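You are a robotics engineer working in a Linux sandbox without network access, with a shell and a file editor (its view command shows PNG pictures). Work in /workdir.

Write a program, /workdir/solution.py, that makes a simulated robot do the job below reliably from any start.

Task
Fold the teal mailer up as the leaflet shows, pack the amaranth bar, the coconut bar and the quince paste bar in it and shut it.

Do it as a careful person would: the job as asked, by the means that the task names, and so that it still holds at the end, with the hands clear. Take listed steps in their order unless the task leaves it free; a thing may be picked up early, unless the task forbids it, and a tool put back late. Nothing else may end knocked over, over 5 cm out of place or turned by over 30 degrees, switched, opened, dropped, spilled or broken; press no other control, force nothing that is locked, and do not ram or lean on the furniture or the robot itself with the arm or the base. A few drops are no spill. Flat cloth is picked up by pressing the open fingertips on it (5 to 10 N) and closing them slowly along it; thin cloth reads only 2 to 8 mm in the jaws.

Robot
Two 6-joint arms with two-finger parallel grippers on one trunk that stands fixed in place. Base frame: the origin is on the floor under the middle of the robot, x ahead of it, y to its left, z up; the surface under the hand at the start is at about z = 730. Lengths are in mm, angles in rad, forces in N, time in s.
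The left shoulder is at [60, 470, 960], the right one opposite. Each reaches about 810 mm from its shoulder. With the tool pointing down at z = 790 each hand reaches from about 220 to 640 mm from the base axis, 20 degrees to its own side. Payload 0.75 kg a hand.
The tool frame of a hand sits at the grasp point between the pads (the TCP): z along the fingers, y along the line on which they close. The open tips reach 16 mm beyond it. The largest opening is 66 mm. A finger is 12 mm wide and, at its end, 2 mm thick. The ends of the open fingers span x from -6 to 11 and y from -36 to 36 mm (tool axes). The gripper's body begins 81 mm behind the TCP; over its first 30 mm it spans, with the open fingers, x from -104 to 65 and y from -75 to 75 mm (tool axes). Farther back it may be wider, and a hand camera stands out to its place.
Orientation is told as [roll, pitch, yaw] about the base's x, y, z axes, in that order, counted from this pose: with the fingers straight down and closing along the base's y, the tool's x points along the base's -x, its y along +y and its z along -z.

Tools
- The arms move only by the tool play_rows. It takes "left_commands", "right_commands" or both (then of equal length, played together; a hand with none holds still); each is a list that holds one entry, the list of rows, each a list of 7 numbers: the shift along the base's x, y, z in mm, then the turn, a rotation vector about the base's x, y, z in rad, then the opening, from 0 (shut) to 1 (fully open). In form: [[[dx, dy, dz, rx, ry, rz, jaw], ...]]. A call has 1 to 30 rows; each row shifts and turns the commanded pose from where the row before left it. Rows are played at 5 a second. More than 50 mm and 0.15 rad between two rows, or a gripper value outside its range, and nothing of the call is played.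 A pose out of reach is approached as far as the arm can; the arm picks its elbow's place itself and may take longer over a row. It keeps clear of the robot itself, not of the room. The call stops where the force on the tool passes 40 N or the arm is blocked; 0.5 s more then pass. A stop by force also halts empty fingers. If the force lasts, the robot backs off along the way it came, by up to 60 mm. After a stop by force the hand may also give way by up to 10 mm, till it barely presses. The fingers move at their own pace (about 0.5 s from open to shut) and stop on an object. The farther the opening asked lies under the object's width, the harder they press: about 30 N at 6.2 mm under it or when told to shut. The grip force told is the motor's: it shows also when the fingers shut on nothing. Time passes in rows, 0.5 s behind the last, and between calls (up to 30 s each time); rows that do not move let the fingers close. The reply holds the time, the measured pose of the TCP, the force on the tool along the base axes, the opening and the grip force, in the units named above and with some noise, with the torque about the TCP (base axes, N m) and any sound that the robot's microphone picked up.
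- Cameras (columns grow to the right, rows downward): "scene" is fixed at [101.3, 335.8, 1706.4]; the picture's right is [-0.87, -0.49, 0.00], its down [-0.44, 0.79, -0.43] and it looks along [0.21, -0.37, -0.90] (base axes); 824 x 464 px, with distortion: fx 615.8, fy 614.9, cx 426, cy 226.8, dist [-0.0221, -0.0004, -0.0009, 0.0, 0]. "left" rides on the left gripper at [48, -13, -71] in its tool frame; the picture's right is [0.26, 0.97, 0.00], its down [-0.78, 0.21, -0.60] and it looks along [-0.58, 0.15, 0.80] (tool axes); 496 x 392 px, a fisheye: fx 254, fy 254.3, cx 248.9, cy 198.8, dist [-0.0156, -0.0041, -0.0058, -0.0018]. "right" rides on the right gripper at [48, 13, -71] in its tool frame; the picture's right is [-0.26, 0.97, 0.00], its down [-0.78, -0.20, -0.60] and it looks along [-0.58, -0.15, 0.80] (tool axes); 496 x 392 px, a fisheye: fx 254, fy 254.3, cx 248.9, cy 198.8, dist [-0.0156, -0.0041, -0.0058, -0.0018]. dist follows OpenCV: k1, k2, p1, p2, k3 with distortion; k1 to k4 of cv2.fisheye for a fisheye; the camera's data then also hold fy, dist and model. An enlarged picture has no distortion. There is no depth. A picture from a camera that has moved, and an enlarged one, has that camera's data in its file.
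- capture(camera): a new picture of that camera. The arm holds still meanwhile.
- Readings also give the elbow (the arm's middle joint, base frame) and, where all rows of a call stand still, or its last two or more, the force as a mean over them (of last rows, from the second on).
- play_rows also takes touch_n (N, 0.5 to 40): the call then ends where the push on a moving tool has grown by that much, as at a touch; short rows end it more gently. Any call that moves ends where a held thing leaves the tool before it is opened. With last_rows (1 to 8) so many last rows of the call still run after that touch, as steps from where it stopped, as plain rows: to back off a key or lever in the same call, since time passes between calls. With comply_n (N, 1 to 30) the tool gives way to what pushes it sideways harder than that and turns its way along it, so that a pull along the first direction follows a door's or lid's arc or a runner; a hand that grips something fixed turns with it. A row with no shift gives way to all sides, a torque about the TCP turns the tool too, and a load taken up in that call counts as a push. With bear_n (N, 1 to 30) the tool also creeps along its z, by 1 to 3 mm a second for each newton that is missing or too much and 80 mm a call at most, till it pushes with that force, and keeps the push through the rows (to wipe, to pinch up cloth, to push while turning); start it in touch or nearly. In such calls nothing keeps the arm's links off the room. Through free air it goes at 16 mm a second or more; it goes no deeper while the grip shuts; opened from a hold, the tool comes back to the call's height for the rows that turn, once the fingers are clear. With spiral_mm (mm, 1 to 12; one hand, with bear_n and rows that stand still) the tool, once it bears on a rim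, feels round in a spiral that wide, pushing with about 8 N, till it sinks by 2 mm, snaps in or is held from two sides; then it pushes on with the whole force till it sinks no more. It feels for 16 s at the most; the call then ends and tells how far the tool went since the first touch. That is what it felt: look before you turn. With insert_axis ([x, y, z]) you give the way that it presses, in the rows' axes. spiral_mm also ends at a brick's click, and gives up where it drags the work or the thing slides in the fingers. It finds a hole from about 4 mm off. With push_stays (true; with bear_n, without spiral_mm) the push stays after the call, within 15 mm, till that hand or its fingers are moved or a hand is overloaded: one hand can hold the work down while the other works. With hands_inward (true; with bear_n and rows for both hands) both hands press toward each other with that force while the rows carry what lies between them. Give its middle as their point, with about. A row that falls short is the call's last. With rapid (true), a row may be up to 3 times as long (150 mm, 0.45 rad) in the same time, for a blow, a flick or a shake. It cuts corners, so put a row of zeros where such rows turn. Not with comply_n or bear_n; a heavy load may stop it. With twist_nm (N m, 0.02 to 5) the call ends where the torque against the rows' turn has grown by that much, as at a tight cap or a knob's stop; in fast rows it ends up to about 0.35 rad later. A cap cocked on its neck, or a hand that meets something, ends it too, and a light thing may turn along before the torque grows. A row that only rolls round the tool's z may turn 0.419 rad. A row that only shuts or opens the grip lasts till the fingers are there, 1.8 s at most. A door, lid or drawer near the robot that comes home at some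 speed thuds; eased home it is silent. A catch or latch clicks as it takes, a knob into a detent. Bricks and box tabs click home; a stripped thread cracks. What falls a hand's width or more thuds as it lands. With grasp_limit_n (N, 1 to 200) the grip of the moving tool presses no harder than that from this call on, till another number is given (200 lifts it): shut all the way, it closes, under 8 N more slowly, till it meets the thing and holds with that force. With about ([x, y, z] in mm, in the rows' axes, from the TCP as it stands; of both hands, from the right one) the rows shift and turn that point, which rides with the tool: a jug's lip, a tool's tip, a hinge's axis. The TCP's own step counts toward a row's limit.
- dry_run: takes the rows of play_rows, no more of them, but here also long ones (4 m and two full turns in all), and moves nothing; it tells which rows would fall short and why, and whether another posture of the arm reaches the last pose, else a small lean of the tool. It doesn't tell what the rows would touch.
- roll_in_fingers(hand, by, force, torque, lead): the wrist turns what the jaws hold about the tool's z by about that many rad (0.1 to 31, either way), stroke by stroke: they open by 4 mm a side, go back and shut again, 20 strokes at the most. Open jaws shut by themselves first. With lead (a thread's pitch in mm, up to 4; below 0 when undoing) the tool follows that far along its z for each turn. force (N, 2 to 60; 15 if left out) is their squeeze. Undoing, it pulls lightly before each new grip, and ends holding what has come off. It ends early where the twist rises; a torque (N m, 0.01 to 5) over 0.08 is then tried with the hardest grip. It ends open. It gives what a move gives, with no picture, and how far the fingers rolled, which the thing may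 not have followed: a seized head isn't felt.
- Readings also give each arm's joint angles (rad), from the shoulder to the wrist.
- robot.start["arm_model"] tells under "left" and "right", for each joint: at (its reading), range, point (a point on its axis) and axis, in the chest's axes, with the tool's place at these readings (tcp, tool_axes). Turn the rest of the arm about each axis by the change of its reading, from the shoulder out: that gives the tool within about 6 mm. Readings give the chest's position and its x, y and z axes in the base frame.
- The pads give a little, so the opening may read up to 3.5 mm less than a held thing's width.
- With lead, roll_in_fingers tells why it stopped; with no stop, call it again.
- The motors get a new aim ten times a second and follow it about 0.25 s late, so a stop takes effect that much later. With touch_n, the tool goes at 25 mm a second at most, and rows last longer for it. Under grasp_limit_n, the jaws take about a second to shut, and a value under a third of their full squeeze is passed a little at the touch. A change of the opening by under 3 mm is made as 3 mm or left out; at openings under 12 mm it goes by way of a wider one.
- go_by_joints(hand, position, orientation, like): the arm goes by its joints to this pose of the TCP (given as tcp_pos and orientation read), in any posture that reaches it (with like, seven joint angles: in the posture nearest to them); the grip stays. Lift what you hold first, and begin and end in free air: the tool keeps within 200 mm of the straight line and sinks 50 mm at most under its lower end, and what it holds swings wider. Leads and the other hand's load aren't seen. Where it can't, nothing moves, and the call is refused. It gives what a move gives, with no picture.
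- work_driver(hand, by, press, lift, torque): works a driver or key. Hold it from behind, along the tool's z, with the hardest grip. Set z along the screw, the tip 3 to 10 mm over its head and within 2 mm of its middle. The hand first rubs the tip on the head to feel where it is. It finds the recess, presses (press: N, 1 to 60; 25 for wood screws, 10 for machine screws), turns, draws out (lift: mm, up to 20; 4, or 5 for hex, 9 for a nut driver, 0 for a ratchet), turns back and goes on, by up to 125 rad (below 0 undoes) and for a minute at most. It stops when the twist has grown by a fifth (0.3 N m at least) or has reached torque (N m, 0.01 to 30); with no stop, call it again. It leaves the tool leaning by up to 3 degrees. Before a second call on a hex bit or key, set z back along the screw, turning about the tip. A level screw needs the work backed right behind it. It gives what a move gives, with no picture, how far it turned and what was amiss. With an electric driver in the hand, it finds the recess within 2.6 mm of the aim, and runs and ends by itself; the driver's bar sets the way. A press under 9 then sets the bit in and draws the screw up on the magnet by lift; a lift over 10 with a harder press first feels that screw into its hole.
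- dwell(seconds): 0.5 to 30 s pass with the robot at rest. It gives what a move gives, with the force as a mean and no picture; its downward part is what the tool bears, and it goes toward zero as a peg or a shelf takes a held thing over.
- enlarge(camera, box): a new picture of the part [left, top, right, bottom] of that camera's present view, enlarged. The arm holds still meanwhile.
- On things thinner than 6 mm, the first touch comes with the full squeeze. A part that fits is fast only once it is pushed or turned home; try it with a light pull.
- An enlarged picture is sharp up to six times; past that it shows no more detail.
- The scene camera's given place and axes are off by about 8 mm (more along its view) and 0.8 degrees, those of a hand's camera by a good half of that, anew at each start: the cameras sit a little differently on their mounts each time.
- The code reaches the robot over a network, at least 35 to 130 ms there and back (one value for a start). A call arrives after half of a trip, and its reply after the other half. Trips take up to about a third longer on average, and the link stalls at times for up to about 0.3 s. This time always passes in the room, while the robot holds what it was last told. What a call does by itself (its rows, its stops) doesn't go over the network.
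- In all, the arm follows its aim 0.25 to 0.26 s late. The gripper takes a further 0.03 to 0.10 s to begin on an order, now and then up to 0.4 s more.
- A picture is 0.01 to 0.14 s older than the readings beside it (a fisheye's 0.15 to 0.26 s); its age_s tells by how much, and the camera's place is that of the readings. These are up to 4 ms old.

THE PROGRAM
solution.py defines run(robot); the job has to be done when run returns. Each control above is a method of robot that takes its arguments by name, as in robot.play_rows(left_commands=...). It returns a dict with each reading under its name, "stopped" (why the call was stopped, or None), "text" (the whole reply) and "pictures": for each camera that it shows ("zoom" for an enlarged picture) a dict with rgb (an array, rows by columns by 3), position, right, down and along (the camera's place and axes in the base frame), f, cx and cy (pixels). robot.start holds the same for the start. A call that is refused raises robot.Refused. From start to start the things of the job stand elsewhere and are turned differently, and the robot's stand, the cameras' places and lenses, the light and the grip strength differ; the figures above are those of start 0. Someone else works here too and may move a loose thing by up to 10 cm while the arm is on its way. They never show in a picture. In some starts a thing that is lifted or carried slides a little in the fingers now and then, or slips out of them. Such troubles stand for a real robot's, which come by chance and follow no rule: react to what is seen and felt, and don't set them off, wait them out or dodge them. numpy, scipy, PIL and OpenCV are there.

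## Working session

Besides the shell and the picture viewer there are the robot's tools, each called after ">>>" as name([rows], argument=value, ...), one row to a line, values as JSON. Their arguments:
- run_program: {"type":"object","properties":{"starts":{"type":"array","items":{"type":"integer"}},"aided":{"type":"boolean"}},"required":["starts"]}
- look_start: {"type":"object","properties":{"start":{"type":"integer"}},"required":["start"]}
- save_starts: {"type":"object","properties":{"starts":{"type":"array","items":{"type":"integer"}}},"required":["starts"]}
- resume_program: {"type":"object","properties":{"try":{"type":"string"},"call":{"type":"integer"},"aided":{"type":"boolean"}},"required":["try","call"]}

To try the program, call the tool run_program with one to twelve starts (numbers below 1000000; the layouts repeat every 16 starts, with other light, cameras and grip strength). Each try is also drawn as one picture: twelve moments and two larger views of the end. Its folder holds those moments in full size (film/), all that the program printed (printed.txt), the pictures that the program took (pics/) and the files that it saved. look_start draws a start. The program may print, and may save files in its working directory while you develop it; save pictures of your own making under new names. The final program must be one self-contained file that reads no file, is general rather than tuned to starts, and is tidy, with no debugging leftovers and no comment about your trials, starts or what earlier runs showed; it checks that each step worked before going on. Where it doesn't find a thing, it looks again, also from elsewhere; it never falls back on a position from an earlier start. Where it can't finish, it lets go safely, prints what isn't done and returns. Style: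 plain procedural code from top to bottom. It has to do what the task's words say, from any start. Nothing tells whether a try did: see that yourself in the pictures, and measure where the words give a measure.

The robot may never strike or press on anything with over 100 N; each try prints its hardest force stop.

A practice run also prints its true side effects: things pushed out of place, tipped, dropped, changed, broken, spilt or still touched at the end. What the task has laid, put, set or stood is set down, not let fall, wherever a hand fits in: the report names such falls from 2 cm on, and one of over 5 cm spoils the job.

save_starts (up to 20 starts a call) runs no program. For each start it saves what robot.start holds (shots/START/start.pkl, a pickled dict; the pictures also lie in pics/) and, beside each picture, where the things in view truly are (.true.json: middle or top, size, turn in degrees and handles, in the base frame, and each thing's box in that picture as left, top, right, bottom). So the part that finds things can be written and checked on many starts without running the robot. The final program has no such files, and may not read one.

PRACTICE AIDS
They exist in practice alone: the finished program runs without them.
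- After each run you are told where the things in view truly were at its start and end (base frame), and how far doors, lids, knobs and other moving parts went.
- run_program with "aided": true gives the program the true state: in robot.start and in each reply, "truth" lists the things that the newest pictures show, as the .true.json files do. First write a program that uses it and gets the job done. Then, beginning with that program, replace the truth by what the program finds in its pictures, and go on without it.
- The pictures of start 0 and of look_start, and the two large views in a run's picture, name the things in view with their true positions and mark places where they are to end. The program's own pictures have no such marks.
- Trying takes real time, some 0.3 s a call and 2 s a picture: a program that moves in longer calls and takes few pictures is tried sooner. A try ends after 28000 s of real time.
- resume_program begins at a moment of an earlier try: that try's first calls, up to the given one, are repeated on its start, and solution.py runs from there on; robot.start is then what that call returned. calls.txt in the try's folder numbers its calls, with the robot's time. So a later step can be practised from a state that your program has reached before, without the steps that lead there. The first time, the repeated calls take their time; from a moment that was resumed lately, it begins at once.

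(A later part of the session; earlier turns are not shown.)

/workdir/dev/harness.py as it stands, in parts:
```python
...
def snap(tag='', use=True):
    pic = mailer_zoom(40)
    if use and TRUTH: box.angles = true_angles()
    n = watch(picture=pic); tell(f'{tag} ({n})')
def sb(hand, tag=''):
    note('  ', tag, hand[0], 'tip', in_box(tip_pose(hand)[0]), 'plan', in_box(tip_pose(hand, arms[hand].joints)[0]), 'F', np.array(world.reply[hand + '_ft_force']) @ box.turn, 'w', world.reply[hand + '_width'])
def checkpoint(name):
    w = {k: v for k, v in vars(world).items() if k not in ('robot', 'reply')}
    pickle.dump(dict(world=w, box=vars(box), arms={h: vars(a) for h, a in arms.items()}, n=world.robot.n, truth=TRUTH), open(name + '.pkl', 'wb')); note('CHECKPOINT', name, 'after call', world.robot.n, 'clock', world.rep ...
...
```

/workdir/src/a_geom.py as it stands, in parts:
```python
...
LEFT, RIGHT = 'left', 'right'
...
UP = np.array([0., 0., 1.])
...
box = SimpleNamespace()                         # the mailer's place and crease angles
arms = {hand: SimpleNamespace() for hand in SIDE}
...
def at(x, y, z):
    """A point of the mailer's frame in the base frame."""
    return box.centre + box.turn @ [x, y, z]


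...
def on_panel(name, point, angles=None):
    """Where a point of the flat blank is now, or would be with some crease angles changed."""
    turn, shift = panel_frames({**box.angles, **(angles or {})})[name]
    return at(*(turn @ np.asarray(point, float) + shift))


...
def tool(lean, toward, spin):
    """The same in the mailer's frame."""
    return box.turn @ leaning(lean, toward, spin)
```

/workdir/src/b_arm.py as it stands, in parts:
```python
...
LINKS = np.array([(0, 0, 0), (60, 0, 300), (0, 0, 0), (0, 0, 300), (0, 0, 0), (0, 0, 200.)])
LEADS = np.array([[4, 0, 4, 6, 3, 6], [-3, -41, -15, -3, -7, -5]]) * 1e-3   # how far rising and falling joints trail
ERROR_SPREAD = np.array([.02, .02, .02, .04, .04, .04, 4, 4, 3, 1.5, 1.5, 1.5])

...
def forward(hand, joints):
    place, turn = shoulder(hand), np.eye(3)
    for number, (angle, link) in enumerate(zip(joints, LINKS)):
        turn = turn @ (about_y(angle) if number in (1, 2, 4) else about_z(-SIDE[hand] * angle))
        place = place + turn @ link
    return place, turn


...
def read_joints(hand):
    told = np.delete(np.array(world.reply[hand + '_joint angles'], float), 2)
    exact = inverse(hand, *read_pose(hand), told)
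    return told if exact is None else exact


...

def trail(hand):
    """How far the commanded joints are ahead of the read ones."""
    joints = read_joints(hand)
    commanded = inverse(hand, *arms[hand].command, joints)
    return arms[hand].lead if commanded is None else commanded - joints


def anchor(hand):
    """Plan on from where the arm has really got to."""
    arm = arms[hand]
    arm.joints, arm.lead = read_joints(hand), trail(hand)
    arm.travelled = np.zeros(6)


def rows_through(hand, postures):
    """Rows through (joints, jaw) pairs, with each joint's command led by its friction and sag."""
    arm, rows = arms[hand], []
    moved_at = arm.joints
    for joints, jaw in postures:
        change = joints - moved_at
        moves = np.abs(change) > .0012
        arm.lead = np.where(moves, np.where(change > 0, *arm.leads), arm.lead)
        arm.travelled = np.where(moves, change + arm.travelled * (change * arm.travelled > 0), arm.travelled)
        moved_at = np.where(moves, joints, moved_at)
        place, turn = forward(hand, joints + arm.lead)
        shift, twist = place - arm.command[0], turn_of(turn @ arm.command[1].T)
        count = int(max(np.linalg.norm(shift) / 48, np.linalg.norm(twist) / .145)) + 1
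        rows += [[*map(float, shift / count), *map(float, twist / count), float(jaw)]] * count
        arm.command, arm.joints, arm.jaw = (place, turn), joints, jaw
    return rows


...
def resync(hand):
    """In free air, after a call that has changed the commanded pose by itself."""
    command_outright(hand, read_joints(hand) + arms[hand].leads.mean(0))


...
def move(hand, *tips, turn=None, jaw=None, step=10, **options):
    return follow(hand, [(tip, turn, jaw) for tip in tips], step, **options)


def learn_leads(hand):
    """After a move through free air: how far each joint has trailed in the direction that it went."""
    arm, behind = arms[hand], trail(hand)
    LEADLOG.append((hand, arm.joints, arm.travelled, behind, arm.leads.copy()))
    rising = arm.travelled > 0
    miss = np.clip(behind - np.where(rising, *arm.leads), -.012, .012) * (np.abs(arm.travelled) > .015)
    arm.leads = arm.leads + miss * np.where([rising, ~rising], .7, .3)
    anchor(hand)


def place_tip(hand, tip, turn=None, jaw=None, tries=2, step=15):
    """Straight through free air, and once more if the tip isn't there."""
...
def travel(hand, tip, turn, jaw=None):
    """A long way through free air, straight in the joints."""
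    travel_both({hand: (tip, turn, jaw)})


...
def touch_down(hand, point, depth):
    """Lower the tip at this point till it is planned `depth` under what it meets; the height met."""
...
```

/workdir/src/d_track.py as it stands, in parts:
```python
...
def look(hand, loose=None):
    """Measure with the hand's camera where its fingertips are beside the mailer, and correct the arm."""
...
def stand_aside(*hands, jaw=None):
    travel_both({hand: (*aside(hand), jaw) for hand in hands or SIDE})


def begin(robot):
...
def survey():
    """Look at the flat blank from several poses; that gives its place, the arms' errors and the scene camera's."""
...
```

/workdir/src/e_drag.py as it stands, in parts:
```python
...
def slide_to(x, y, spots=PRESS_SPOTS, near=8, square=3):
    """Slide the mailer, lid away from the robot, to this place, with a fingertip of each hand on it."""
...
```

```bash
cd /workdir; cat src/c_see.py; cat src/d_track.py
```

```text
# ---------------------------------------------------------------- pictures

def project(picture, points, camera):
    """Pixels of points, for a camera pose (place, axes) given in the points' frame."""
    q = (np.atleast_2d(points) - camera[0]) @ camera[1]
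    model, k = picture.get('model'), picture.get('dist')
    if model == 'fisheye':
        off = np.hypot(q[:, 0], q[:, 1]) + 1e-9
        angle = np.arctan2(off, q[:, 2])
        x, y = q[:, :2].T * angle * np.polyval([*k[3::-1], 1], angle ** 2) / off
    else:
        x, y = q[:, :2].T / np.maximum(q[:, 2], 1e-3)
        if model is not None:
            r2 = np.minimum(x * x + y * y, 2)
            gain = 1 + r2 * (k[0] + r2 * (k[1] + r2 * k[4]))
            x, y = (x * gain + 2 * k[2] * x * y + k[3] * (r2 + 2 * x * x),
                    y * gain + k[2] * (r2 + 2 * y * y) + 2 * k[3] * x * y)
    return np.column_stack([picture['f'] * x + picture['cx'], picture.get('fy', picture['f']) * y + picture['cy']])


def told_camera(picture):
    axes = np.column_stack([picture['right'], picture['down'], picture['along']]).astype(float)
    u, _, v = np.linalg.svd(axes)
    return np.array(picture['position'], float), u @ v


def sample(image, pixels):
    """Values of a one-channel image at pixels of any shape; nan outside it."""
    flat = pixels.reshape(-1, pixels.shape[-2], 2).astype(np.float32)
    values = cv2.remap(image, flat[..., 0], flat[..., 1], cv2.INTER_LINEAR, borderValue=float('nan'))
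    return values.reshape(pixels.shape[:-1])


def colours(picture):
    """Per pixel: the amount of teal, its share of the brightness, and the brightness."""
    if 'teal' not in picture:
        r, g, b = cv2.split(cv2.GaussianBlur(picture['rgb'].astype(np.float32), (0, 0), .6))
        picture['teal'] = (.6 * g + .4 * b - r, (np.minimum(g, 1.15 * b) - r) / (g + 25),
                           np.maximum(np.maximum(r, g), b))
    return picture['teal']


def edge_points(angles, eye, chosen=slice(None)):
    """The outline of the faces turned to the eye: points, outward and lengthwise directions."""
    frames = list(panel_frames(angles).values())
    turns = np.array([frame[0] for frame in frames])[EDGE_PANEL[chosen]]
    points = np.einsum('nij,nj->ni', turns, EDGE_POINT[chosen]) + np.array([f[1] for f in frames])[EDGE_PANEL[chosen]]
    out, normal = np.einsum('nij,nj->ni', turns, EDGE_OUT[chosen]), turns[:, :, 2]
    facing = np.sign(((eye - points) * normal).sum(1))
    return points + HALF_CARD * facing[:, None] * normal, out, np.cross(normal, out)


def in_plain_sight(points, angles, eye):
    seen = np.ones(len(points), bool)
    for panel, (turn, shift) in zip(PANELS.values(), panel_frames(angles).values()):
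        local, source = (points - shift) @ turn, (eye - shift) @ turn
        behind = np.flatnonzero(seen & (local[:, 2] * np.sign(source[2]) < -.5))
        part = local[behind, 2:] / (local[behind, 2:] - source[2])
        seen[behind] = ~inside(panel.outline, (local[behind] + part * (source - local[behind]))[:, :2])
    return seen


def edge_pixels(picture, camera, angles):
    """For the outline points in sight: their numbers, pixels, outward directions and pixels per mm."""
    points, out, along = edge_points(angles, camera[0])
    pixels = project(picture, points, camera)
    tangent = project(picture, points + along, camera) - pixels
    across = np.column_stack([tangent[:, 1], -tangent[:, 0]]) / (np.linalg.norm(tangent, axis=1)[:, None] + 1e-9)
    spread = ((project(picture, points + out, camera) - pixels) * across).sum(1)
    scale = picture['f'] / np.linalg.norm(points - camera[0], axis=1)
    height, width = picture['rgb'].shape[:2]
    usable = (np.abs(spread) > .12 * scale) & (np.abs(pixels - [width / 2, height / 2]) < [width / 2 - 3, height / 2 - 3]).all(1)
    if picture.get('model') == 'fisheye':
        usable &= np.linalg.norm(pixels - [picture['cx'], picture['cy']], axis=1) < .49 * width
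    chosen = np.flatnonzero(usable)
    chosen = chosen[in_plain_sight(points[chosen], angles, camera[0])]
    return chosen, pixels[chosen], (across * np.sign(spread)[:, None])[chosen], scale[chosen]


def find_edges(picture, pixels, outward, reach):
    """From each pixel, the way along `outward` to where teal ends; nan if not within `reach` pixels."""
    amount, share, bright = colours(picture)
    steps = np.arange(-np.ceil(reach.max()) - 3, np.ceil(reach.max()) + 3.1, .5)
    probes = pixels[:, None] + outward[:, None] * steps[None, :, None]
    amount, share, bright = sample(amount, probes), sample(share, probes), sample(bright, probes)
    middle = steps[5:-5]
    fall = np.nan_to_num(amount[:, 3:-7] - amount[:, 7:-3]) / (np.nan_to_num(amount[:, :-10]).clip(0) + 20)
    good = (share[:, :-10] > .2) & (np.minimum(share[:, 10:], share[:, 8:-2]) < .6 * share[:, :-10])
    score = np.where(good & (np.abs(middle) < reach[:, None] + .5), fall * np.exp(-.35 * (middle / reach[:, None]) ** 2), 0)
    best, rows = np.clip(score.argmax(1), 1, len(middle) - 2), np.arange(len(pixels))
    before, peak, after = fall[rows, best - 1], fall[rows, best], fall[rows, best + 1]
    fine = np.clip(.5 * (before - after) / np.minimum(before - 2 * peak + after, -1e-6), -1, 1)
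    return np.where(score.max(1) > .12, middle[best] + .5 * fine, np.nan)


def fit_outline(picture, camera, angles, spread, loose=None, reaches=(12, 8, 5, 3, 2, 1.5), pivot=(0, 0, 0)):
    """Refine a camera's pose in the mailer's frame, and the crease angles named in `loose`.

    `spread` tells how far the pose may be off (shifts in mm, turns about `pivot` in rad) and
    `loose` the same for angles. Gives the pose, the angles, the number of outline points that
    fit, and what remains uncertain of each value."""
    names, pivot = list(loose or {}), np.asarray(pivot, float)
    spread = np.array([*spread, *[loose[name] for name in names]], float)
    nudges = np.diag([.02] * 3 + [1e-4] * 3 + [.02] * len(names))

    def state(x):
        turn = turn_by(x[3:6])
        return ((pivot + turn @ (camera[0] - pivot) + x[:3], turn @ camera[1]),
                {**angles, **{name: angles.get(name, 0) + change for name, change in zip(names, x[6:])}})

    def misses(x):
        pose, folded = state(x)
        return ((project(picture, edge_points(folded, eye, chosen)[0], pose) - targets) * outward).sum(1) / noise

    x, fitting, information = np.zeros(len(spread)), 0, np.diag(spread ** -2)
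    for reach in reaches:
        eye = state(x)[0][0]
        chosen, pixels, outward, scale = edge_pixels(picture, *state(x))
        if len(chosen) < 8:
            break
        ways = find_edges(picture, pixels, outward, np.clip(reach * scale, 2.5, 45))
        found = ~np.isnan(ways)
        chosen, outward, noise = chosen[found], outward[found], np.hypot(.6, .5 * scale[found])
        targets = pixels[found] + outward * ways[found, None]
        if len(chosen) < 8:
            break
        for _ in range(3):
            miss = misses(x)
            slopes = np.column_stack([(misses(x + nudge) - miss) / nudge.sum() for nudge in nudges])
            weight = .3 / (1 + (miss / max(reach / 2.5, .8)) ** 2)
            information = (slopes.T * weight) @ slopes + np.diag(spread ** -2)
            x = x - np.linalg.solve(information, (slopes.T * weight) @ miss + x / spread ** 2)
        fitting = int((np.abs(misses(x)) < 1.2).sum())
    return *state(x), fitting, np.sqrt(np.diag(np.linalg.inv(information)))


# The fingers as the hand's camera sees them: outline points in the tool frame and their directions.

def finger_outline(width):
    points, directions = [], []
    for side in (1, -1):
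        face = width / 2 - .08
        for a in np.linspace(2, 36, 18):
            points.append([8.5 + .209 * a, side * (face + .99 + .408 * a), TIP[2] - a])
            directions.append([.209, side * .408, -1])
        for a in np.linspace(.15, .85, 7):
            points.append([8.5 - 10.05 * a, side * face, TIP[2]])
            directions.append([1, 0, 0])
        for a in np.linspace(2, 44, 18):
            points.append([-1.55 - .339 * a, side * (face + .088 * a), TIP[2] - a])
            directions.append([.339, -side * .088, 1])
    return np.array(points), np.array(directions)


def measure_mount(hand, picture):
    """Where the hand's camera really sits in the tool frame, from the open fingers in its picture."""
    place, turn = read_pose(hand)
    told = told_camera(picture)
    nominal = ((told[0] - place) @ turn, turn.T @ told[1])
    points, directions = finger_outline(world.reply[hand + '_width'])

    def mount(x):
        return nominal[0] + x[:3], turn_by(x[3:]) @ nominal[1]

    def outline(x):
        pixels = project(picture, points, mount(x))
        tangent = project(picture, points + .1 * directions, mount(x)) - pixels
        across = np.column_stack([tangent[:, 1], -tangent[:, 0]]) / np.linalg.norm(tangent, axis=1)[:, None]
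        middles = np.repeat(pixels.reshape(2, -1, 2).mean(1), len(points) // 2, 0)
        return pixels, across * np.sign(((pixels - middles) * across).sum(1))[:, None]

    def contrast(x):
        pixels, out = outline(x)
        return np.nansum(np.clip(sample(shade, pixels + 3 * out) - sample(shade, pixels - 3 * out), -.5, .5))

    bright = colours(picture)[2]
    shade, sideways = np.log(bright + 30), np.arange(-10, 10.1, 1.25)
    x = max((np.r_[nominal[1] @ [a, b, c], 0, 0, 0] for a in sideways for b in sideways for c in (-9, -4.5, 0, 4.5, 9)),
            key=contrast)
    for reach in (7, 4, 2, 2):
        pixels, out = outline(x)
        steps = np.arange(-reach - 1, reach + 1.1, .25)
        values = sample(bright, pixels[:, None] + out[:, None] * steps[None, :, None])
        rise = np.nan_to_num(values[:, 4:] - values[:, :-4])
        targets, clear = pixels + out * steps[2:-2][rise.argmax(1), None], rise.max(1) > 8
        x = least_squares(lambda x: np.r_[((project(picture, points, mount(x)) - targets) * out).sum(1) * clear,
                                          x / [8, 8, 8, .008, .008, .008]],
                          x, loss='cauchy', f_scale=max(.7, reach / 5), x_scale=[1, 1, 1, .005, .005, .005]).x
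    return mount(x)


# ---------------------------------------------------------------- keeping track of the mailer

TABLE = 730.
GRID_STEP = 4.
GRID = np.stack(np.meshgrid(np.arange(-100, 1000, GRID_STEP), np.arange(-800, 600, GRID_STEP), indexing='ij'), -1)


def from_above(image, picture, camera, height):
    """An image laid out on the level plane at this height, one value per grid cell."""
    points = np.column_stack([GRID.reshape(-1, 2), np.full(GRID[..., 0].size, height)])
    pixels = project(picture, points, camera)
    pixels[(points - camera[0]) @ camera[1][:, 2] < 20] = -9
    return sample(image, pixels.reshape(GRID.shape))


def search_mailer(picture, camera, turns, radius):
    """The place whose outline covers the teal best, within `radius` of the present one, and how well."""
    teal = from_above(colours(picture)[1], picture, camera, box.centre[2])
    evidence = np.where(np.isnan(teal), 0, np.where(teal > .22, 1, -.5)).astype(np.float32)
    far = np.linalg.norm(GRID - box.centre[:2], axis=2) > radius
    frames, eye, best = panel_frames(box.angles), camera[0] - box.centre, (-np.inf,)
    for change in turns:
        turn, shape = about_z(change) @ box.turn, np.zeros((161, 161), np.uint8)
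        for name, panel in PANELS.items():
            corners = (np.pad(panel.outline, ((0, 0), (0, 1))) @ frames[name][0].T + frames[name][1]) @ turn.T
            shadow = corners + (corners - eye) * corners[:, 2:] / (eye[2] - corners[:, 2:])
            cv2.fillPoly(shape, [np.round((shadow[:, 1::-1] / GRID_STEP + 80) * 16).astype(np.int32)], 1, shift=4)
        pattern = 2. * shape - cv2.dilate(shape, np.ones((11, 11), np.uint8))
        match = np.where(far, -np.inf, cv2.filter2D(evidence, -1, pattern.astype(np.float32), borderType=0))
        cell = np.unravel_index(match.argmax(), match.shape)
        if match[cell] > best[0]:
            best = (match[cell], np.array([*GRID[cell], box.centre[2]]), turn, match[cell] / shape.sum())
    return best[1:]


def in_box_frame(camera):
    return in_box(camera[0]), box.turn.T @ camera[1]


def scene_view():
    return world.robot.capture(camera='scene')['pictures']['scene']


def scene_zoom(points, margin):
    """An enlarged scene picture of these points and `margin` mm around them."""
    picture = world.scene_picture
    height, width = picture['rgb'].shape[:2]
    pixels = project(picture, points, world.scene_camera)
    room = margin * picture['f'] / np.linalg.norm(np.mean(points, 0) - world.scene_camera[0])
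    low, high = pixels.min(0) - room, pixels.max(0) + room
    half = np.array([width, height]) / 2 * np.clip(((high - low) / [width, height]).max(), 1 / 6, .99)
    middle = np.clip((low + high) / 2, half, [width, height] - half)
    area = [float(v) for v in (*(middle - half), *(middle + half))]
    return world.robot.enlarge(camera='scene', box=area)['pictures']['zoom']


def mailer_zoom(margin=25):
    return scene_zoom(edge_points(box.angles, UP)[0] @ box.turn.T + box.centre, margin)


def set_box_by(seen, camera):
    """Put the mailer where a camera, seen at this pose in its frame, says."""
    box.turn = about_z(heading(camera[1] @ seen[1].T))
    box.centre = np.array([*(camera[0] - box.turn @ seen[0])[:2], box.centre[2]])


def watch(loose=None, picture=None, shift=6.):
    """Measure the mailer's place and some crease angles with the scene camera."""
    picture = picture or mailer_zoom()
    seen, box.angles, fitting, doubt = fit_outline(
        picture, in_box_frame(world.scene_camera), box.angles, (shift, shift, .01, 1e-5, 1e-5, shift / 120), loose)
    set_box_by(seen, world.scene_camera)
    return fitting


def hand_view(hand):
    """A picture from the hand's camera at rest, and where that camera is thought to be."""
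    time.sleep(.25)
    picture = world.robot.capture(camera=hand)['pictures'][hand]
    return picture, hand_camera(hand)


def hand_camera(hand):
    (tip, turn), mount = tip_pose(hand), arms[hand].mount
    return tip + turn @ (mount[0] - TIP), turn @ mount[1]


def tip_by_camera(hand, camera):
    mount = arms[hand].mount
    turn = camera[1] @ mount[1].T
    return camera[0] - turn @ (mount[0] - TIP), turn


def sighting_misses(hand, sightings, errors):
    misses = [errors / ERROR_SPREAD]
    for joints, seen_tip, seen_turn in sightings:
        tip, turn = tip_at(hand, joints, errors)
        misses += [(tip - seen_tip) / 1.5, turn_of(turn @ seen_turn.T) / .008]
    return np.concatenate(misses)


def look(hand, loose=None):
    """Measure with the hand's camera where its fingertips are beside the mailer, and correct the arm."""
    arm = arms[hand]
    picture, camera = hand_view(hand)
    tip = tip_pose(hand)[0]
    seen, angles, fitting, doubt = fit_outline(picture, in_box_frame(camera), box.angles, (4, 4, 3, .025, .025, .025),
                                               loose, pivot=in_box(tip))
    seen_tip, seen_turn = tip_by_camera(hand, (at(*seen[0]), box.turn @ seen[1]))
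    note('look', hand, fitting, doubt[:3], 'moved', (seen_tip - tip) @ box.turn, 'offset', arm.offset @ box.turn)
    if fitting < 25:
        return False
    box.angles = angles
    if doubt[:3].max() < 1.5:
        arm.sightings = arm.sightings[-11:] + [(read_joints(hand), seen_tip, seen_turn)]
        arm.errors = least_squares(lambda errors: sighting_misses(hand, arm.sightings, errors), arm.errors,
                                   loss='soft_l1', x_scale=ERROR_SPREAD).x
    arm.offset = seen_tip - tip_at(hand, read_joints(hand))[0]
    return True


# ---------------------------------------------------------------- getting ready

def aside(hand):
    return np.array([350., 290 * SIDE[hand] - 30, 960]), DOWN


def stand_aside(*hands, jaw=None):
    travel_both({hand: (*aside(hand), jaw) for hand in hands or SIDE})


def begin(robot):
    world.robot, world.reply = robot, robot.start
    world.scene_picture = robot.start['pictures']['scene']
    world.scene_camera = told_camera(world.scene_picture)
    box.centre, box.turn, box.angles = np.array([400, -100, TABLE + HALF_CARD]), np.eye(3), {}
    for hand, arm in arms.items():
        arm.errors, arm.offset, arm.sightings = np.zeros(12), np.zeros(3), []
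        arm.leads, arm.lead = LEADS, LEADS.mean(0)
        arm.jaw, arm.turn = .95, DOWN
        command_outright(hand, joints_for(hand, *aside(hand)))


def find_blank():
    """Find the flat blank in the scene picture; gives that camera's pose in the blank's frame."""
    box.centre, box.turn, quality = search_mailer(scene_view(), world.scene_camera, np.radians(np.arange(0, 360, 4)), 500)
    if quality < .35:
        raise GiveUp('the flat mailer is not to be seen')
    picture, seen = mailer_zoom(40), in_box_frame(world.scene_camera)
    seen = fit_outline(picture, seen, {}, (20, 20, 12, .005, .005, .05), reaches=(20, 14, 9, 6))[0]
    seen, _, fitting, doubt = fit_outline(picture, seen, {}, (20, 20, 12, .012, .012, .05))
    note('scene', quality, fitting, doubt)
    return seen


def survey():
    """Look at the flat blank from several poses; that gives its place, the arms' errors and the scene camera's."""
    scene_seen, sightings = find_blank(), {hand: [] for hand in SIDE}
    middle = np.array([np.clip(box.centre[0], 330, 380), np.clip(box.centre[1], -110, -40), box.centre[2]])
    for hand, side in SIDE.items():
        for place, lean, spin in (((40, 70, 150), 18, 0), ((10, 20, 100), 35, -55), ((60, 50, 110), 25, 35)):
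            travel(hand, middle + np.multiply(place, (1, side, 1)), leaning(lean, 100 * side, 180 + spin * side))
            time.sleep(.25)
            picture = world.robot.capture(camera=hand)['pictures'][hand]
            if not hasattr(arms[hand], 'mount'):
                arms[hand].mount = measure_mount(hand, picture)
            camera = hand_camera(hand)
            centre, turn, _ = search_mailer(picture, camera, np.radians(np.arange(-10, 11, 2.5)), 70)
            seen = (camera[0] - centre) @ turn, turn.T @ camera[1]
            seen = fit_outline(picture, seen, {}, (15, 15, 12, .06, .06, .06), reaches=(25, 18, 12, 8))[0]
            seen, _, fitting, doubt = fit_outline(picture, seen, {}, (15, 15, 12, .06, .06, .06))
            note('survey', hand, fitting, doubt[:3])
            if fitting >= 50:
                sightings[hand].append((read_joints(hand), *tip_by_camera(hand, seen)))
        stand_aside(hand)
        if not sightings[hand]:
            raise GiveUp(f'the {hand} camera does not see the mailer')

    def placed(x, hand):
        return [(joints, x[:3] + about_z(x[3]) @ tip, about_z(x[3]) @ turn) for joints, tip, turn in sightings[hand]]

    def misses(x):
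        return np.concatenate([[(x[2] - TABLE - HALF_CARD) / 3]] + [
            sighting_misses(hand, placed(x, hand), errors) for hand, errors in zip(SIDE, x[4:].reshape(2, -1))])

    x = least_squares(misses, np.r_[box.centre, heading(box.turn), np.zeros(24)], loss='soft_l1',
                      x_scale=np.r_[5, 5, 5, .02, ERROR_SPREAD, ERROR_SPREAD]).x
    box.centre, box.turn = x[:3], about_z(x[3])
    world.scene_camera = at(*scene_seen[0]), box.turn @ scene_seen[1]
    for hand, errors in zip(SIDE, x[4:].reshape(2, -1)):
        arms[hand].errors, arms[hand].sightings = errors, placed(x, hand)
        note(hand, errors[:6] * 1e3, errors[6:], sighting_misses(hand, arms[hand].sightings, errors)[12:])
```

```bash
cd /workdir; cat src/e_drag.py; cat dev/harness.py; cat dev/f2.py; cat dev/mk.sh dev/lg.sh; cat dev/u4.py; cat dev/mont.py
```

```text
# ---------------------------------------------------------------- moving the mailer on the table

FACING = -np.pi / 2                             # the lid points away from the robot
PLATFORM = 262.                                 # nearer than this the hands meet the robot's platform
TRAILING = 12.                                  # how far a dragging fingertip stays behind its command
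PRESS_SPOTS = [(-178, 0), (178, 0), (-113, 0), (113, 0), (0, 236), (0, 160), (-50, -82), (50, -82), (0, 0)]


def reach_left(hand, tip, turn):
    """How much farther the arm could stretch from this pose."""
    return 600 - np.linalg.norm(tip - 217 * turn[:, 2] - shoulder(hand))


def pressing_turn(hand, tips):
    """The least outward lean at which the hand reaches all these places; None if there is none."""
    for lean in (18, 24, 30, 36):
        turn = leaning(lean, 100 * SIDE[hand], 180 - 40 * SIDE[hand])
        if min(reach_left(hand, tip, turn) for tip in tips) > 12 and min(tip[0] for tip in tips) > PLATFORM + 15:
            return turn
    return None


def drag_plan(centre, angle, spots):
    """For each hand a spot to press, its way and the hand's turn, to slide the mailer to a new place."""
    parts = np.linspace(0, 1, int(max(np.linalg.norm(centre - box.centre) / 9, abs(angle) / .05)) + 2)
    ways = [np.array([box.centre + (centre - box.centre) * part + about_z(angle * part) @ box.turn @ [*spot, 0]
                      for part in parts]) for spot in spots]
    usable = {hand: [(way, turn) for way in ways for turn in [pressing_turn(hand, way)] if turn is not None]
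              for hand in SIDE}
    pairs = [(np.linalg.norm(a[0][0] - b[0][0]), {LEFT: a, RIGHT: b}) for a in usable[LEFT] for b in usable[RIGHT]
             if (a[0] - b[0])[:, 1].min() > 110 and np.linalg.norm(a[0][0] - b[0][0]) > 175]
    return max(pairs, key=lambda pair: pair[0])[1] if pairs else None


def drag(plan):
    travel_both({hand: (way[0] + 45 * UP, turn, 0) for hand, (way, turn) in plan.items()})
    play({hand: rows_along(hand, [(way[0] + 1.5 * UP, None, None)], 12) for hand, (way, _) in plan.items()})
    rows = {}
    for hand, (way, _) in plan.items():
        last = way[-1] - way[-2]
        slack = last * min(TRAILING, 3 * np.linalg.norm(way[-1] - way[0])) / (np.linalg.norm(last) + 1e-6)
        shifts = [np.zeros(3)] * 5 + list(np.diff(way, axis=0)) + [slack / 2] * 2 + [np.zeros(3)]
        rows[hand] = [[*map(float, shift), 0., 0., 0., 0.] for shift in shifts]
    play(rows, bear_n=6)
    for hand in SIDE:
        sb(hand, 'dragged'); note('   way end', in_box(plan[hand][0][-1]))
    play({hand: [[*map(float, 12 * UP - np.array(part[-2][:3]) * .5), 0., 0., 0., 0.]] * 5 for hand, part in rows.items()})
    for hand in SIDE:
        resync(hand)


def find_again(radius, turn):
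    box.centre, box.turn, quality = search_mailer(scene_view(), world.scene_camera,
                                                  np.radians(np.arange(-turn, turn + 1, 3)), radius)
    return watch()


def slide_to(x, y, spots=PRESS_SPOTS, near=8, square=3):
    """Slide the mailer, lid away from the robot, to this place, with a fingertip of each hand on it."""
    goal = np.array([x, y, box.centre[2]])
    for _ in range(7):
        angle = (FACING - heading(box.turn) + np.pi) % (2 * np.pi) - np.pi
        if np.linalg.norm(goal - box.centre) < near and abs(angle) < np.radians(square):
            return
        for turned, shifted in ((1, 1), (.5, 0), (.3, 0), (.5, .5), (0, 1), (.15, 0)):
            centre = box.centre + shifted * (goal - box.centre)
            plan = drag_plan(centre, turned * angle, spots) if abs(turned * angle) < 1 else None
            if plan:
                break
        else:
            raise GiveUp('the mailer lies where the hands can not slide it')
        drag(plan)
        box.centre, box.turn = centre, about_z(turned * angle) @ box.turn
        tell(f'aimed {turned} {shifted}')
        find_again(80, 30)
        tell('dragged')
    raise GiveUp('the mailer does not slide to the working place')


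# ---- dev harness
import builtins, pickle, traceback, copy
np.set_printoptions(precision=1, suppress=True, linewidth=220)
_log = open('log.txt', 'w'); TRUTH = {}; REC = []; LEADLOG = []
def note(*a): builtins.print(*a, file=_log, flush=True)
SHORT = {'back wall': 'back', 'front wall': 'front', 'lid': 'lid', 'tuck flap': 'tuck'}
for _h in SIDE:
    for _c, _d in (('outer wall', 'outer'), ('wall top', 'top'), ('inner wall', 'inner'), ('front ear', 'front ear'), ('back ear', 'back ear'), ('lid wing', 'wing')): SHORT[_h + ' ' + _c] = _h + ' ' + _d
def true_angles(): return {SHORT[k[12:]]: t['now'] for k, t in TRUTH.items() if 'now' in t and k[12:] in SHORT}
class Spy:
    def __init__(s, r, n=0):
        s.r, s.n, s.start, s.Refused = r, n, r.start, r.Refused; s.keep(r.start)
    def keep(s, r):
        for t in r.get('truth') or []: TRUTH[t['name']] = t
    def __getattr__(s, k):
        def f(**kw):
            s.n += 1; r = getattr(s.r, k)(**kw); s.keep(r)
            if k in ('capture', 'enlarge'):
                cam = kw['camera']
                try: pose = world.scene_camera if cam == 'scene' else hand_camera(cam)
                except Exception: pose = None
                REC.append(dict(n=s.n, kind=k, cam=cam, pose=pose, box=copy.deepcopy(vars(box)), truth=copy.deepcopy(TRUTH), fresh=[t['name'] for t in r.get('truth') or []], tips={h: tip_pose(h) for h in SIDE}, jaws={h: arms[h].jaw for h in SIDE}))
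            else:
                for l in r['text'].split('\n'):
                    if not l.startswith(('left', 'right', 'chest', 'clock', 'stops so')) and l.strip(): note('  TEXT', s.n, l[:200])
            return r
        return f
def short(a): return ' '.join(f"{''.join(w[0] for w in k.split()[:-1]).upper()}{k.split()[-1]}={v:.0f}" for k, v in a.items() if abs(v) > 1.5)
def tell(tag=''):
    m = TRUTH.get('teal mailer')
    note(f'[{world.robot.n} t={world.reply["clock"]:.0f}]', tag, '| est', box.centre[:2], round(np.degrees(heading(box.turn)), 1), short(box.angles), *(('| true', m['centre'][:2], m['yaw'], m['tilt'], short(true_angles())) if m else ()))
def snap(tag='', use=True):
    pic = mailer_zoom(40)
    if use and TRUTH: box.angles = true_angles()
    n = watch(picture=pic); tell(f'{tag} ({n})')
def sb(hand, tag=''):
    note('  ', tag, hand[0], 'tip', in_box(tip_pose(hand)[0]), 'plan', in_box(tip_pose(hand, arms[hand].joints)[0]), 'F', np.array(world.reply[hand + '_ft_force']) @ box.turn, 'w', world.reply[hand + '_width'])
def checkpoint(name):
    w = {k: v for k, v in vars(world).items() if k not in ('robot', 'reply')}
    pickle.dump(dict(world=w, box=vars(box), arms={h: vars(a) for h, a in arms.items()}, n=world.robot.n, truth=TRUTH), open(name + '.pkl', 'wb')); note('CHECKPOINT', name, 'after call', world.robot.n, 'clock', world.reply['clock'])
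def resume(robot, path):
    d = pickle.load(open('/workdir/runs/' + path + '.pkl', 'rb')); TRUTH.update(d['truth'])
    vars(world).update(d['world']); vars(box).update(d['box'])
    for h in arms: vars(arms[h]).update(d['arms'][h])
    world.robot, world.reply = robot, robot.start; robot.n = d['n']
def run(robot):
    try: body(Spy(robot))
    except Exception: note(traceback.format_exc())
    finally: pickle.dump(REC, open('rec.pkl', 'wb')); pickle.dump(LEADLOG, open('lead.pkl', 'wb'))

def hold(hand, spot, turn, depth=5):
    travel(hand, at(*spot, 45), turn, 0)
    place_tip(hand, at(*spot, 10), tries=1)
    touch_down(hand, at(*spot, 1.5), depth); sb(hand, 'hold')
def carry(hand, name, edge, out, turn, top=60):
    edge, out = np.array([*edge, 0.]), np.array([*out, 0.])
    travel(hand, at(*(edge + 12 * out + 45 * UP)), turn, 0); look(hand)
    place_tip(hand, at(*(edge + 11 * out + 6 * UP)))
    z = touch_down(hand, at(*(edge + 11 * out - 1.5 * UP)), 3.5) - box.centre[2]; sb(hand, 'table')
    move(hand, at(*(edge - 5 * out + (z - 3) * UP)), step=4); sb(hand, 'in')
    move(hand, *[on_panel(name, edge - 4 * out, {name: a}) for a in np.arange(10, top + 1, 10)], step=8); sb(hand, 'up'); snap('carried')
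    move(hand, on_panel(name, edge + 25 * out, {name: top})); snap('released')
def body(robot):
    begin(robot); survey(); slide_to(310, -65); checkpoint('c1')
    stand_aside(RIGHT)
    hold(LEFT, (0, 150), tool(28, 210, -60))
    carry(RIGHT, 'tuck', (20, 262.9), (0, 1), tool(25, -20, -150))
    if box.angles['tuck'] < 12: return
    lift(LEFT, 50); hold(LEFT, (-150, 0), tool(20, 180, -90), 4); checkpoint('c2')
    turn = tool(38, 0, -30)
    def P(a, x=55, off=-6): return on_panel('tuck', (x, 247, off), {'back': a, 'tuck': 25})
    travel(RIGHT, P(0, 95) + 40 * UP, turn); look(RIGHT); place_tip(RIGHT, P(0, 90, -10)); move(RIGHT, P(0, 52, -10)); sb(RIGHT); snap('under')
    for a in (20, 40, 70, 100):
        move(RIGHT, *[P(b, 52) for b in np.linspace(a - 20, a, 4)]); snap(f'back {a}')
    move(RIGHT, *[P(b, 52) for b in np.linspace(100, 50, 8)]); snap('back down')
    move(RIGHT, *[P(b, 52) for b in np.linspace(50, 25, 5)]); snap('back down')
    move(RIGHT, P(25, 100)); snap('free'); checkpoint('c3')
cd /workdir; cat src/[a-y]_*.py dev/harness.py dev/$1.py > solution.py; python3 -m py_compile solution.py
for d in $(ls -d /workdir/runs/* | tail -${2:-1}); do echo $d; tail -n +${1:-1} $d/log.txt | cut -c1-260; done
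exec(open('/workdir/dev/lib2.py').read())
import os
KP=np.array([240,265,227,60,80,20.])
def heights(h,q):
    p,R=forward(h,q); e=300*np.cos(q[1])-60*np.sin(q[1]); w=(p-200*R[:,2])[2]
    return np.array([e,w,p[2],100*R[2,0]])
def grads(h,q): return np.array([(heights(h,q+d)-heights(h,q-d))/2e-4 for d in np.eye(6)*1e-4])/1000
D=[]
for run in sorted(glob.glob('/workdir/runs/0*')):
    n=int(run.split('/')[-1][:3])
    if n>=19 and os.path.exists(run+'/lead.pkl'):
        for h,q,tr,b,le in pickle.load(open(run+'/lead.pkl','rb')): D.append((run[-10:]+h[0],grads(h,q),tr,b))
    if 11<=n<=15:
      L=pickle.load(open(run+'/log.pkl','rb'))
      for h in SIDE:
        prev=None
        for cmd,r in L:
            world.reply=r; q=read_joints(h); qc=inverse(h,*cmd[h],q); z=read_pose(h)[0][2]
            if qc is None: continue
            if prev is not None and z>790 and np.abs(qc-q).max()<.08 and np.abs(q-prev).max()>.01: D.append(('s3'+h[0],grads(h,q),q-prev,qc-q))
            prev=q
G=np.array([d[1] for d in D]); T=np.array([d[2] for d in D]); B=np.array([d[3] for d in D]); ok=np.abs(T)>.04
def model(x):
    sag=G@x[:4]/KP
    return sag+np.sign(T)*(x[4:10]+x[10]*np.abs(sag))+x[11:17]
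o=least_squares(lambda x:np.r_[((model(x)-B)*ok).ravel()*1e3/3,x[11:17]*1e3/2],np.r_[5,5,5,0,[.005]*6,0,[0]*6],loss='soft_l1'); x=o.x
print(len(D),x[:4],x[4:10]*1e3,x[10],x[11:]*1e3)
r=(B-model(x))*1e3
for j in range(6): print(j,ok[:,j].sum(),r[ok[:,j],j].std().round(1))
for k in sorted(set(d[0] for d in D)):
    m=np.array([d[0]==k for d in D]); print(k,[(round(np.mean(r[m&ok[:,j]&(T[:,j]>0),j]),1),round(np.mean(r[m&ok[:,j]&(T[:,j]<0),j]),1)) for j in(1,2)])
import sys,glob,re
from PIL import Image, ImageDraw
# usage: mont.py run cols width pattern...
run=sorted(glob.glob(f'/workdir/runs/{sys.argv[1]}*'))[-1]; cols=int(sys.argv[2]); w=int(sys.argv[3])
fs=[]
for p in sys.argv[4:]: fs+=sorted(glob.glob(f'{run}/{p}'))
ims=[Image.open(f).convert('RGB') for f in fs]
ims=[i.resize((w,round(i.height*w/i.width)),Image.LANCZOS) for i in ims]
h=max(i.height for i in ims); rows=(len(ims)+cols-1)//cols
W=Image.new('RGB',(w*cols,h*rows))
for k,(i,f) in enumerate(zip(ims,fs)):
    ImageDraw.Draw(i).text((3,3),f.split('/')[-1][:-4],fill=(255,0,0),font_size=14); W.paste(i,(k%cols*w,k//cols*h))
W.save('/tmp/a.png'); print(len(fs),W.size)
```

View /workdir/start0/pics/000_scene.png

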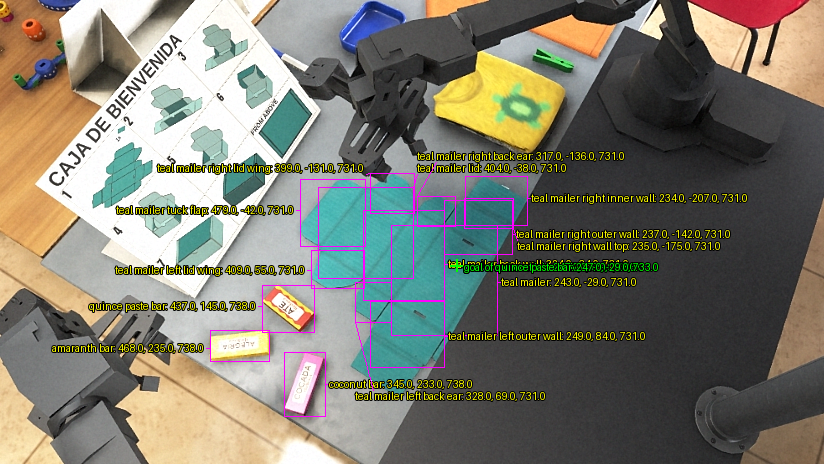

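```bash
cd /workdir; python3 - <<'E'
import re
s=open('src/b_arm.py').read()
s=s.replace("""LEADS = np.array([[4, 0, 4, 6, 3, 6], [-3, -41, -15, -3, -7, -5]]) * 1e-3   # how far rising and falling joints trail
""","""STIFFNESS = np.array([240, 265, 227, 60, 80, 20.])              # N m per rad
FRICTION = np.array([3.5, 17.3, 7.8, 4.6, 4.9, 5.8]) * 1e-3     # how far a moving joint trails for it
""")
s=s.replace('''def trail(hand):''','''def leads(hand, joints):
    """How far the command has to be ahead of each joint, when it rises and when it falls."""
    def energy(q):
        place, turn = forward(hand, q)
        return 3.01 * np.cos(q[1]) - .6 * np.sin(q[1]) + .00525 * place[2] - .606 * turn[2, 2] - .019 * turn[2, 0]

    sag = np.array([energy(joints + nudge) - energy(joints) for nudge in 1e-5 * np.eye(6)]) / 1e-5 / STIFFNESS
    return sag + np.outer([1, -1], FRICTION + .22 * np.abs(sag)) + arms[hand].extra_leads


def trail(hand):''')
s=s.replace('''        arm.lead = np.where(moves, np.where(change > 0, *arm.leads), arm.lead)
''','''        rising, falling = leads(hand, joints)
        arm.slack = np.where(moves, change > 0, arm.slack)
''')
s=s.replace("place, turn = forward(hand, joints + arm.lead)","place, turn = forward(hand, joints + falling + arm.slack * (rising - falling))")
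s=s.replace('''    return arms[hand].lead if commanded is None else commanded - joints
''','''    return leads(hand, joints).mean(0) if commanded is None else commanded - joints
''')
s=s.replace('''    arm.joints, arm.lead = read_joints(hand), trail(hand)
    arm.travelled = np.zeros(6)
''','''    arm.joints, arm.travelled = read_joints(hand), np.zeros(6)
    rising, falling = leads(hand, arm.joints)
    arm.slack = np.clip((trail(hand) - falling) / (rising - falling), -.2, 1.2)
''')
s=s.replace("read_joints(hand) + arms[hand].leads.mean(0))","read_joints(hand) + leads(hand, read_joints(hand)).mean(0))")
s=s.replace('''    LEADLOG.append((hand, arm.joints, arm.travelled, behind, arm.leads.copy()))
    rising = arm.travelled > 0
    miss = np.clip(behind - np.where(rising, *arm.leads), -.012, .012) * (np.abs(arm.travelled) > .015)
    arm.leads = arm.leads + miss * np.where([rising, ~rising], .7, .3)
''','''    LEADLOG.append((hand, arm.joints, arm.travelled, behind, leads(hand, arm.joints)))
    rising = arm.travelled > 0
    miss = np.clip(behind - np.where(rising, *leads(hand, arm.joints)), -.012, .012) * (np.abs(arm.travelled) > .015)
    arm.extra_leads = arm.extra_leads + miss * np.where([rising, ~rising], .5, .1)
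''')
open('src/b_arm.py','w').write(s)
s=open('src/d_track.py').read()
s=s.replace("arm.leads, arm.lead = LEADS, LEADS.mean(0)","arm.extra_leads = np.zeros((2, 6)) + [0, -.0066, .001, .001, -.001, 0]")
open('src/d_track.py','w').write(s)
s=open('src/e_drag.py').read()
s=s.replace("TRAILING = 12. ","TRAILING = 9.  ")
open('src/e_drag.py','w').write(s)
E
cat > dev/f2.py <<'E'

def hold(hand, spot, turn, depth=5):
    travel(hand, at(*spot, 45), turn, 0)
    place_tip(hand, at(*spot, 10), tries=1)
    touch_down(hand, at(*spot, 1.5), depth); sb(hand, 'hold')
def carry(hand, name, edge, out, turn, half, top=60):
    edge, out = np.array([*edge, 0.]), np.array([*out, 0.])
    travel(hand, at(*(edge + (half + 8) * out + 45 * UP)), turn, 0); look(hand)
    place_tip(hand, at(*(edge + (half + 7) * out + 6 * UP)))
    z = touch_down(hand, at(*(edge + (half + 7) * out - 1.5 * UP)), 3.5) - box.centre[2]; sb(hand, 'table')
    move(hand, at(*(edge + (half - 7) * out + (z - 3) * UP)), step=4); sb(hand, 'in')
    move(hand, *[on_panel(name, edge - 6 * out, {name: a}) + box.turn @ out * half for a in np.arange(10, top + 1, 10)], step=8); sb(hand, 'up'); snap('carried')
    move(hand, on_panel(name, edge + 25 * out, {name: top}) + box.turn @ out * half); snap('released')
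def body(robot):
    begin(robot); survey(); slide_to(305, -75); checkpoint('c1')
    stand_aside(RIGHT)
    hold(LEFT, (0, 150), tool(28, 210, -60))
    carry(RIGHT, 'tuck', (10, 262.9), (0, 1), tool(30, 0, -90), 5)
    checkpoint('c2')
E
sh dev/mk.sh f2
```

```text
(no output)
```

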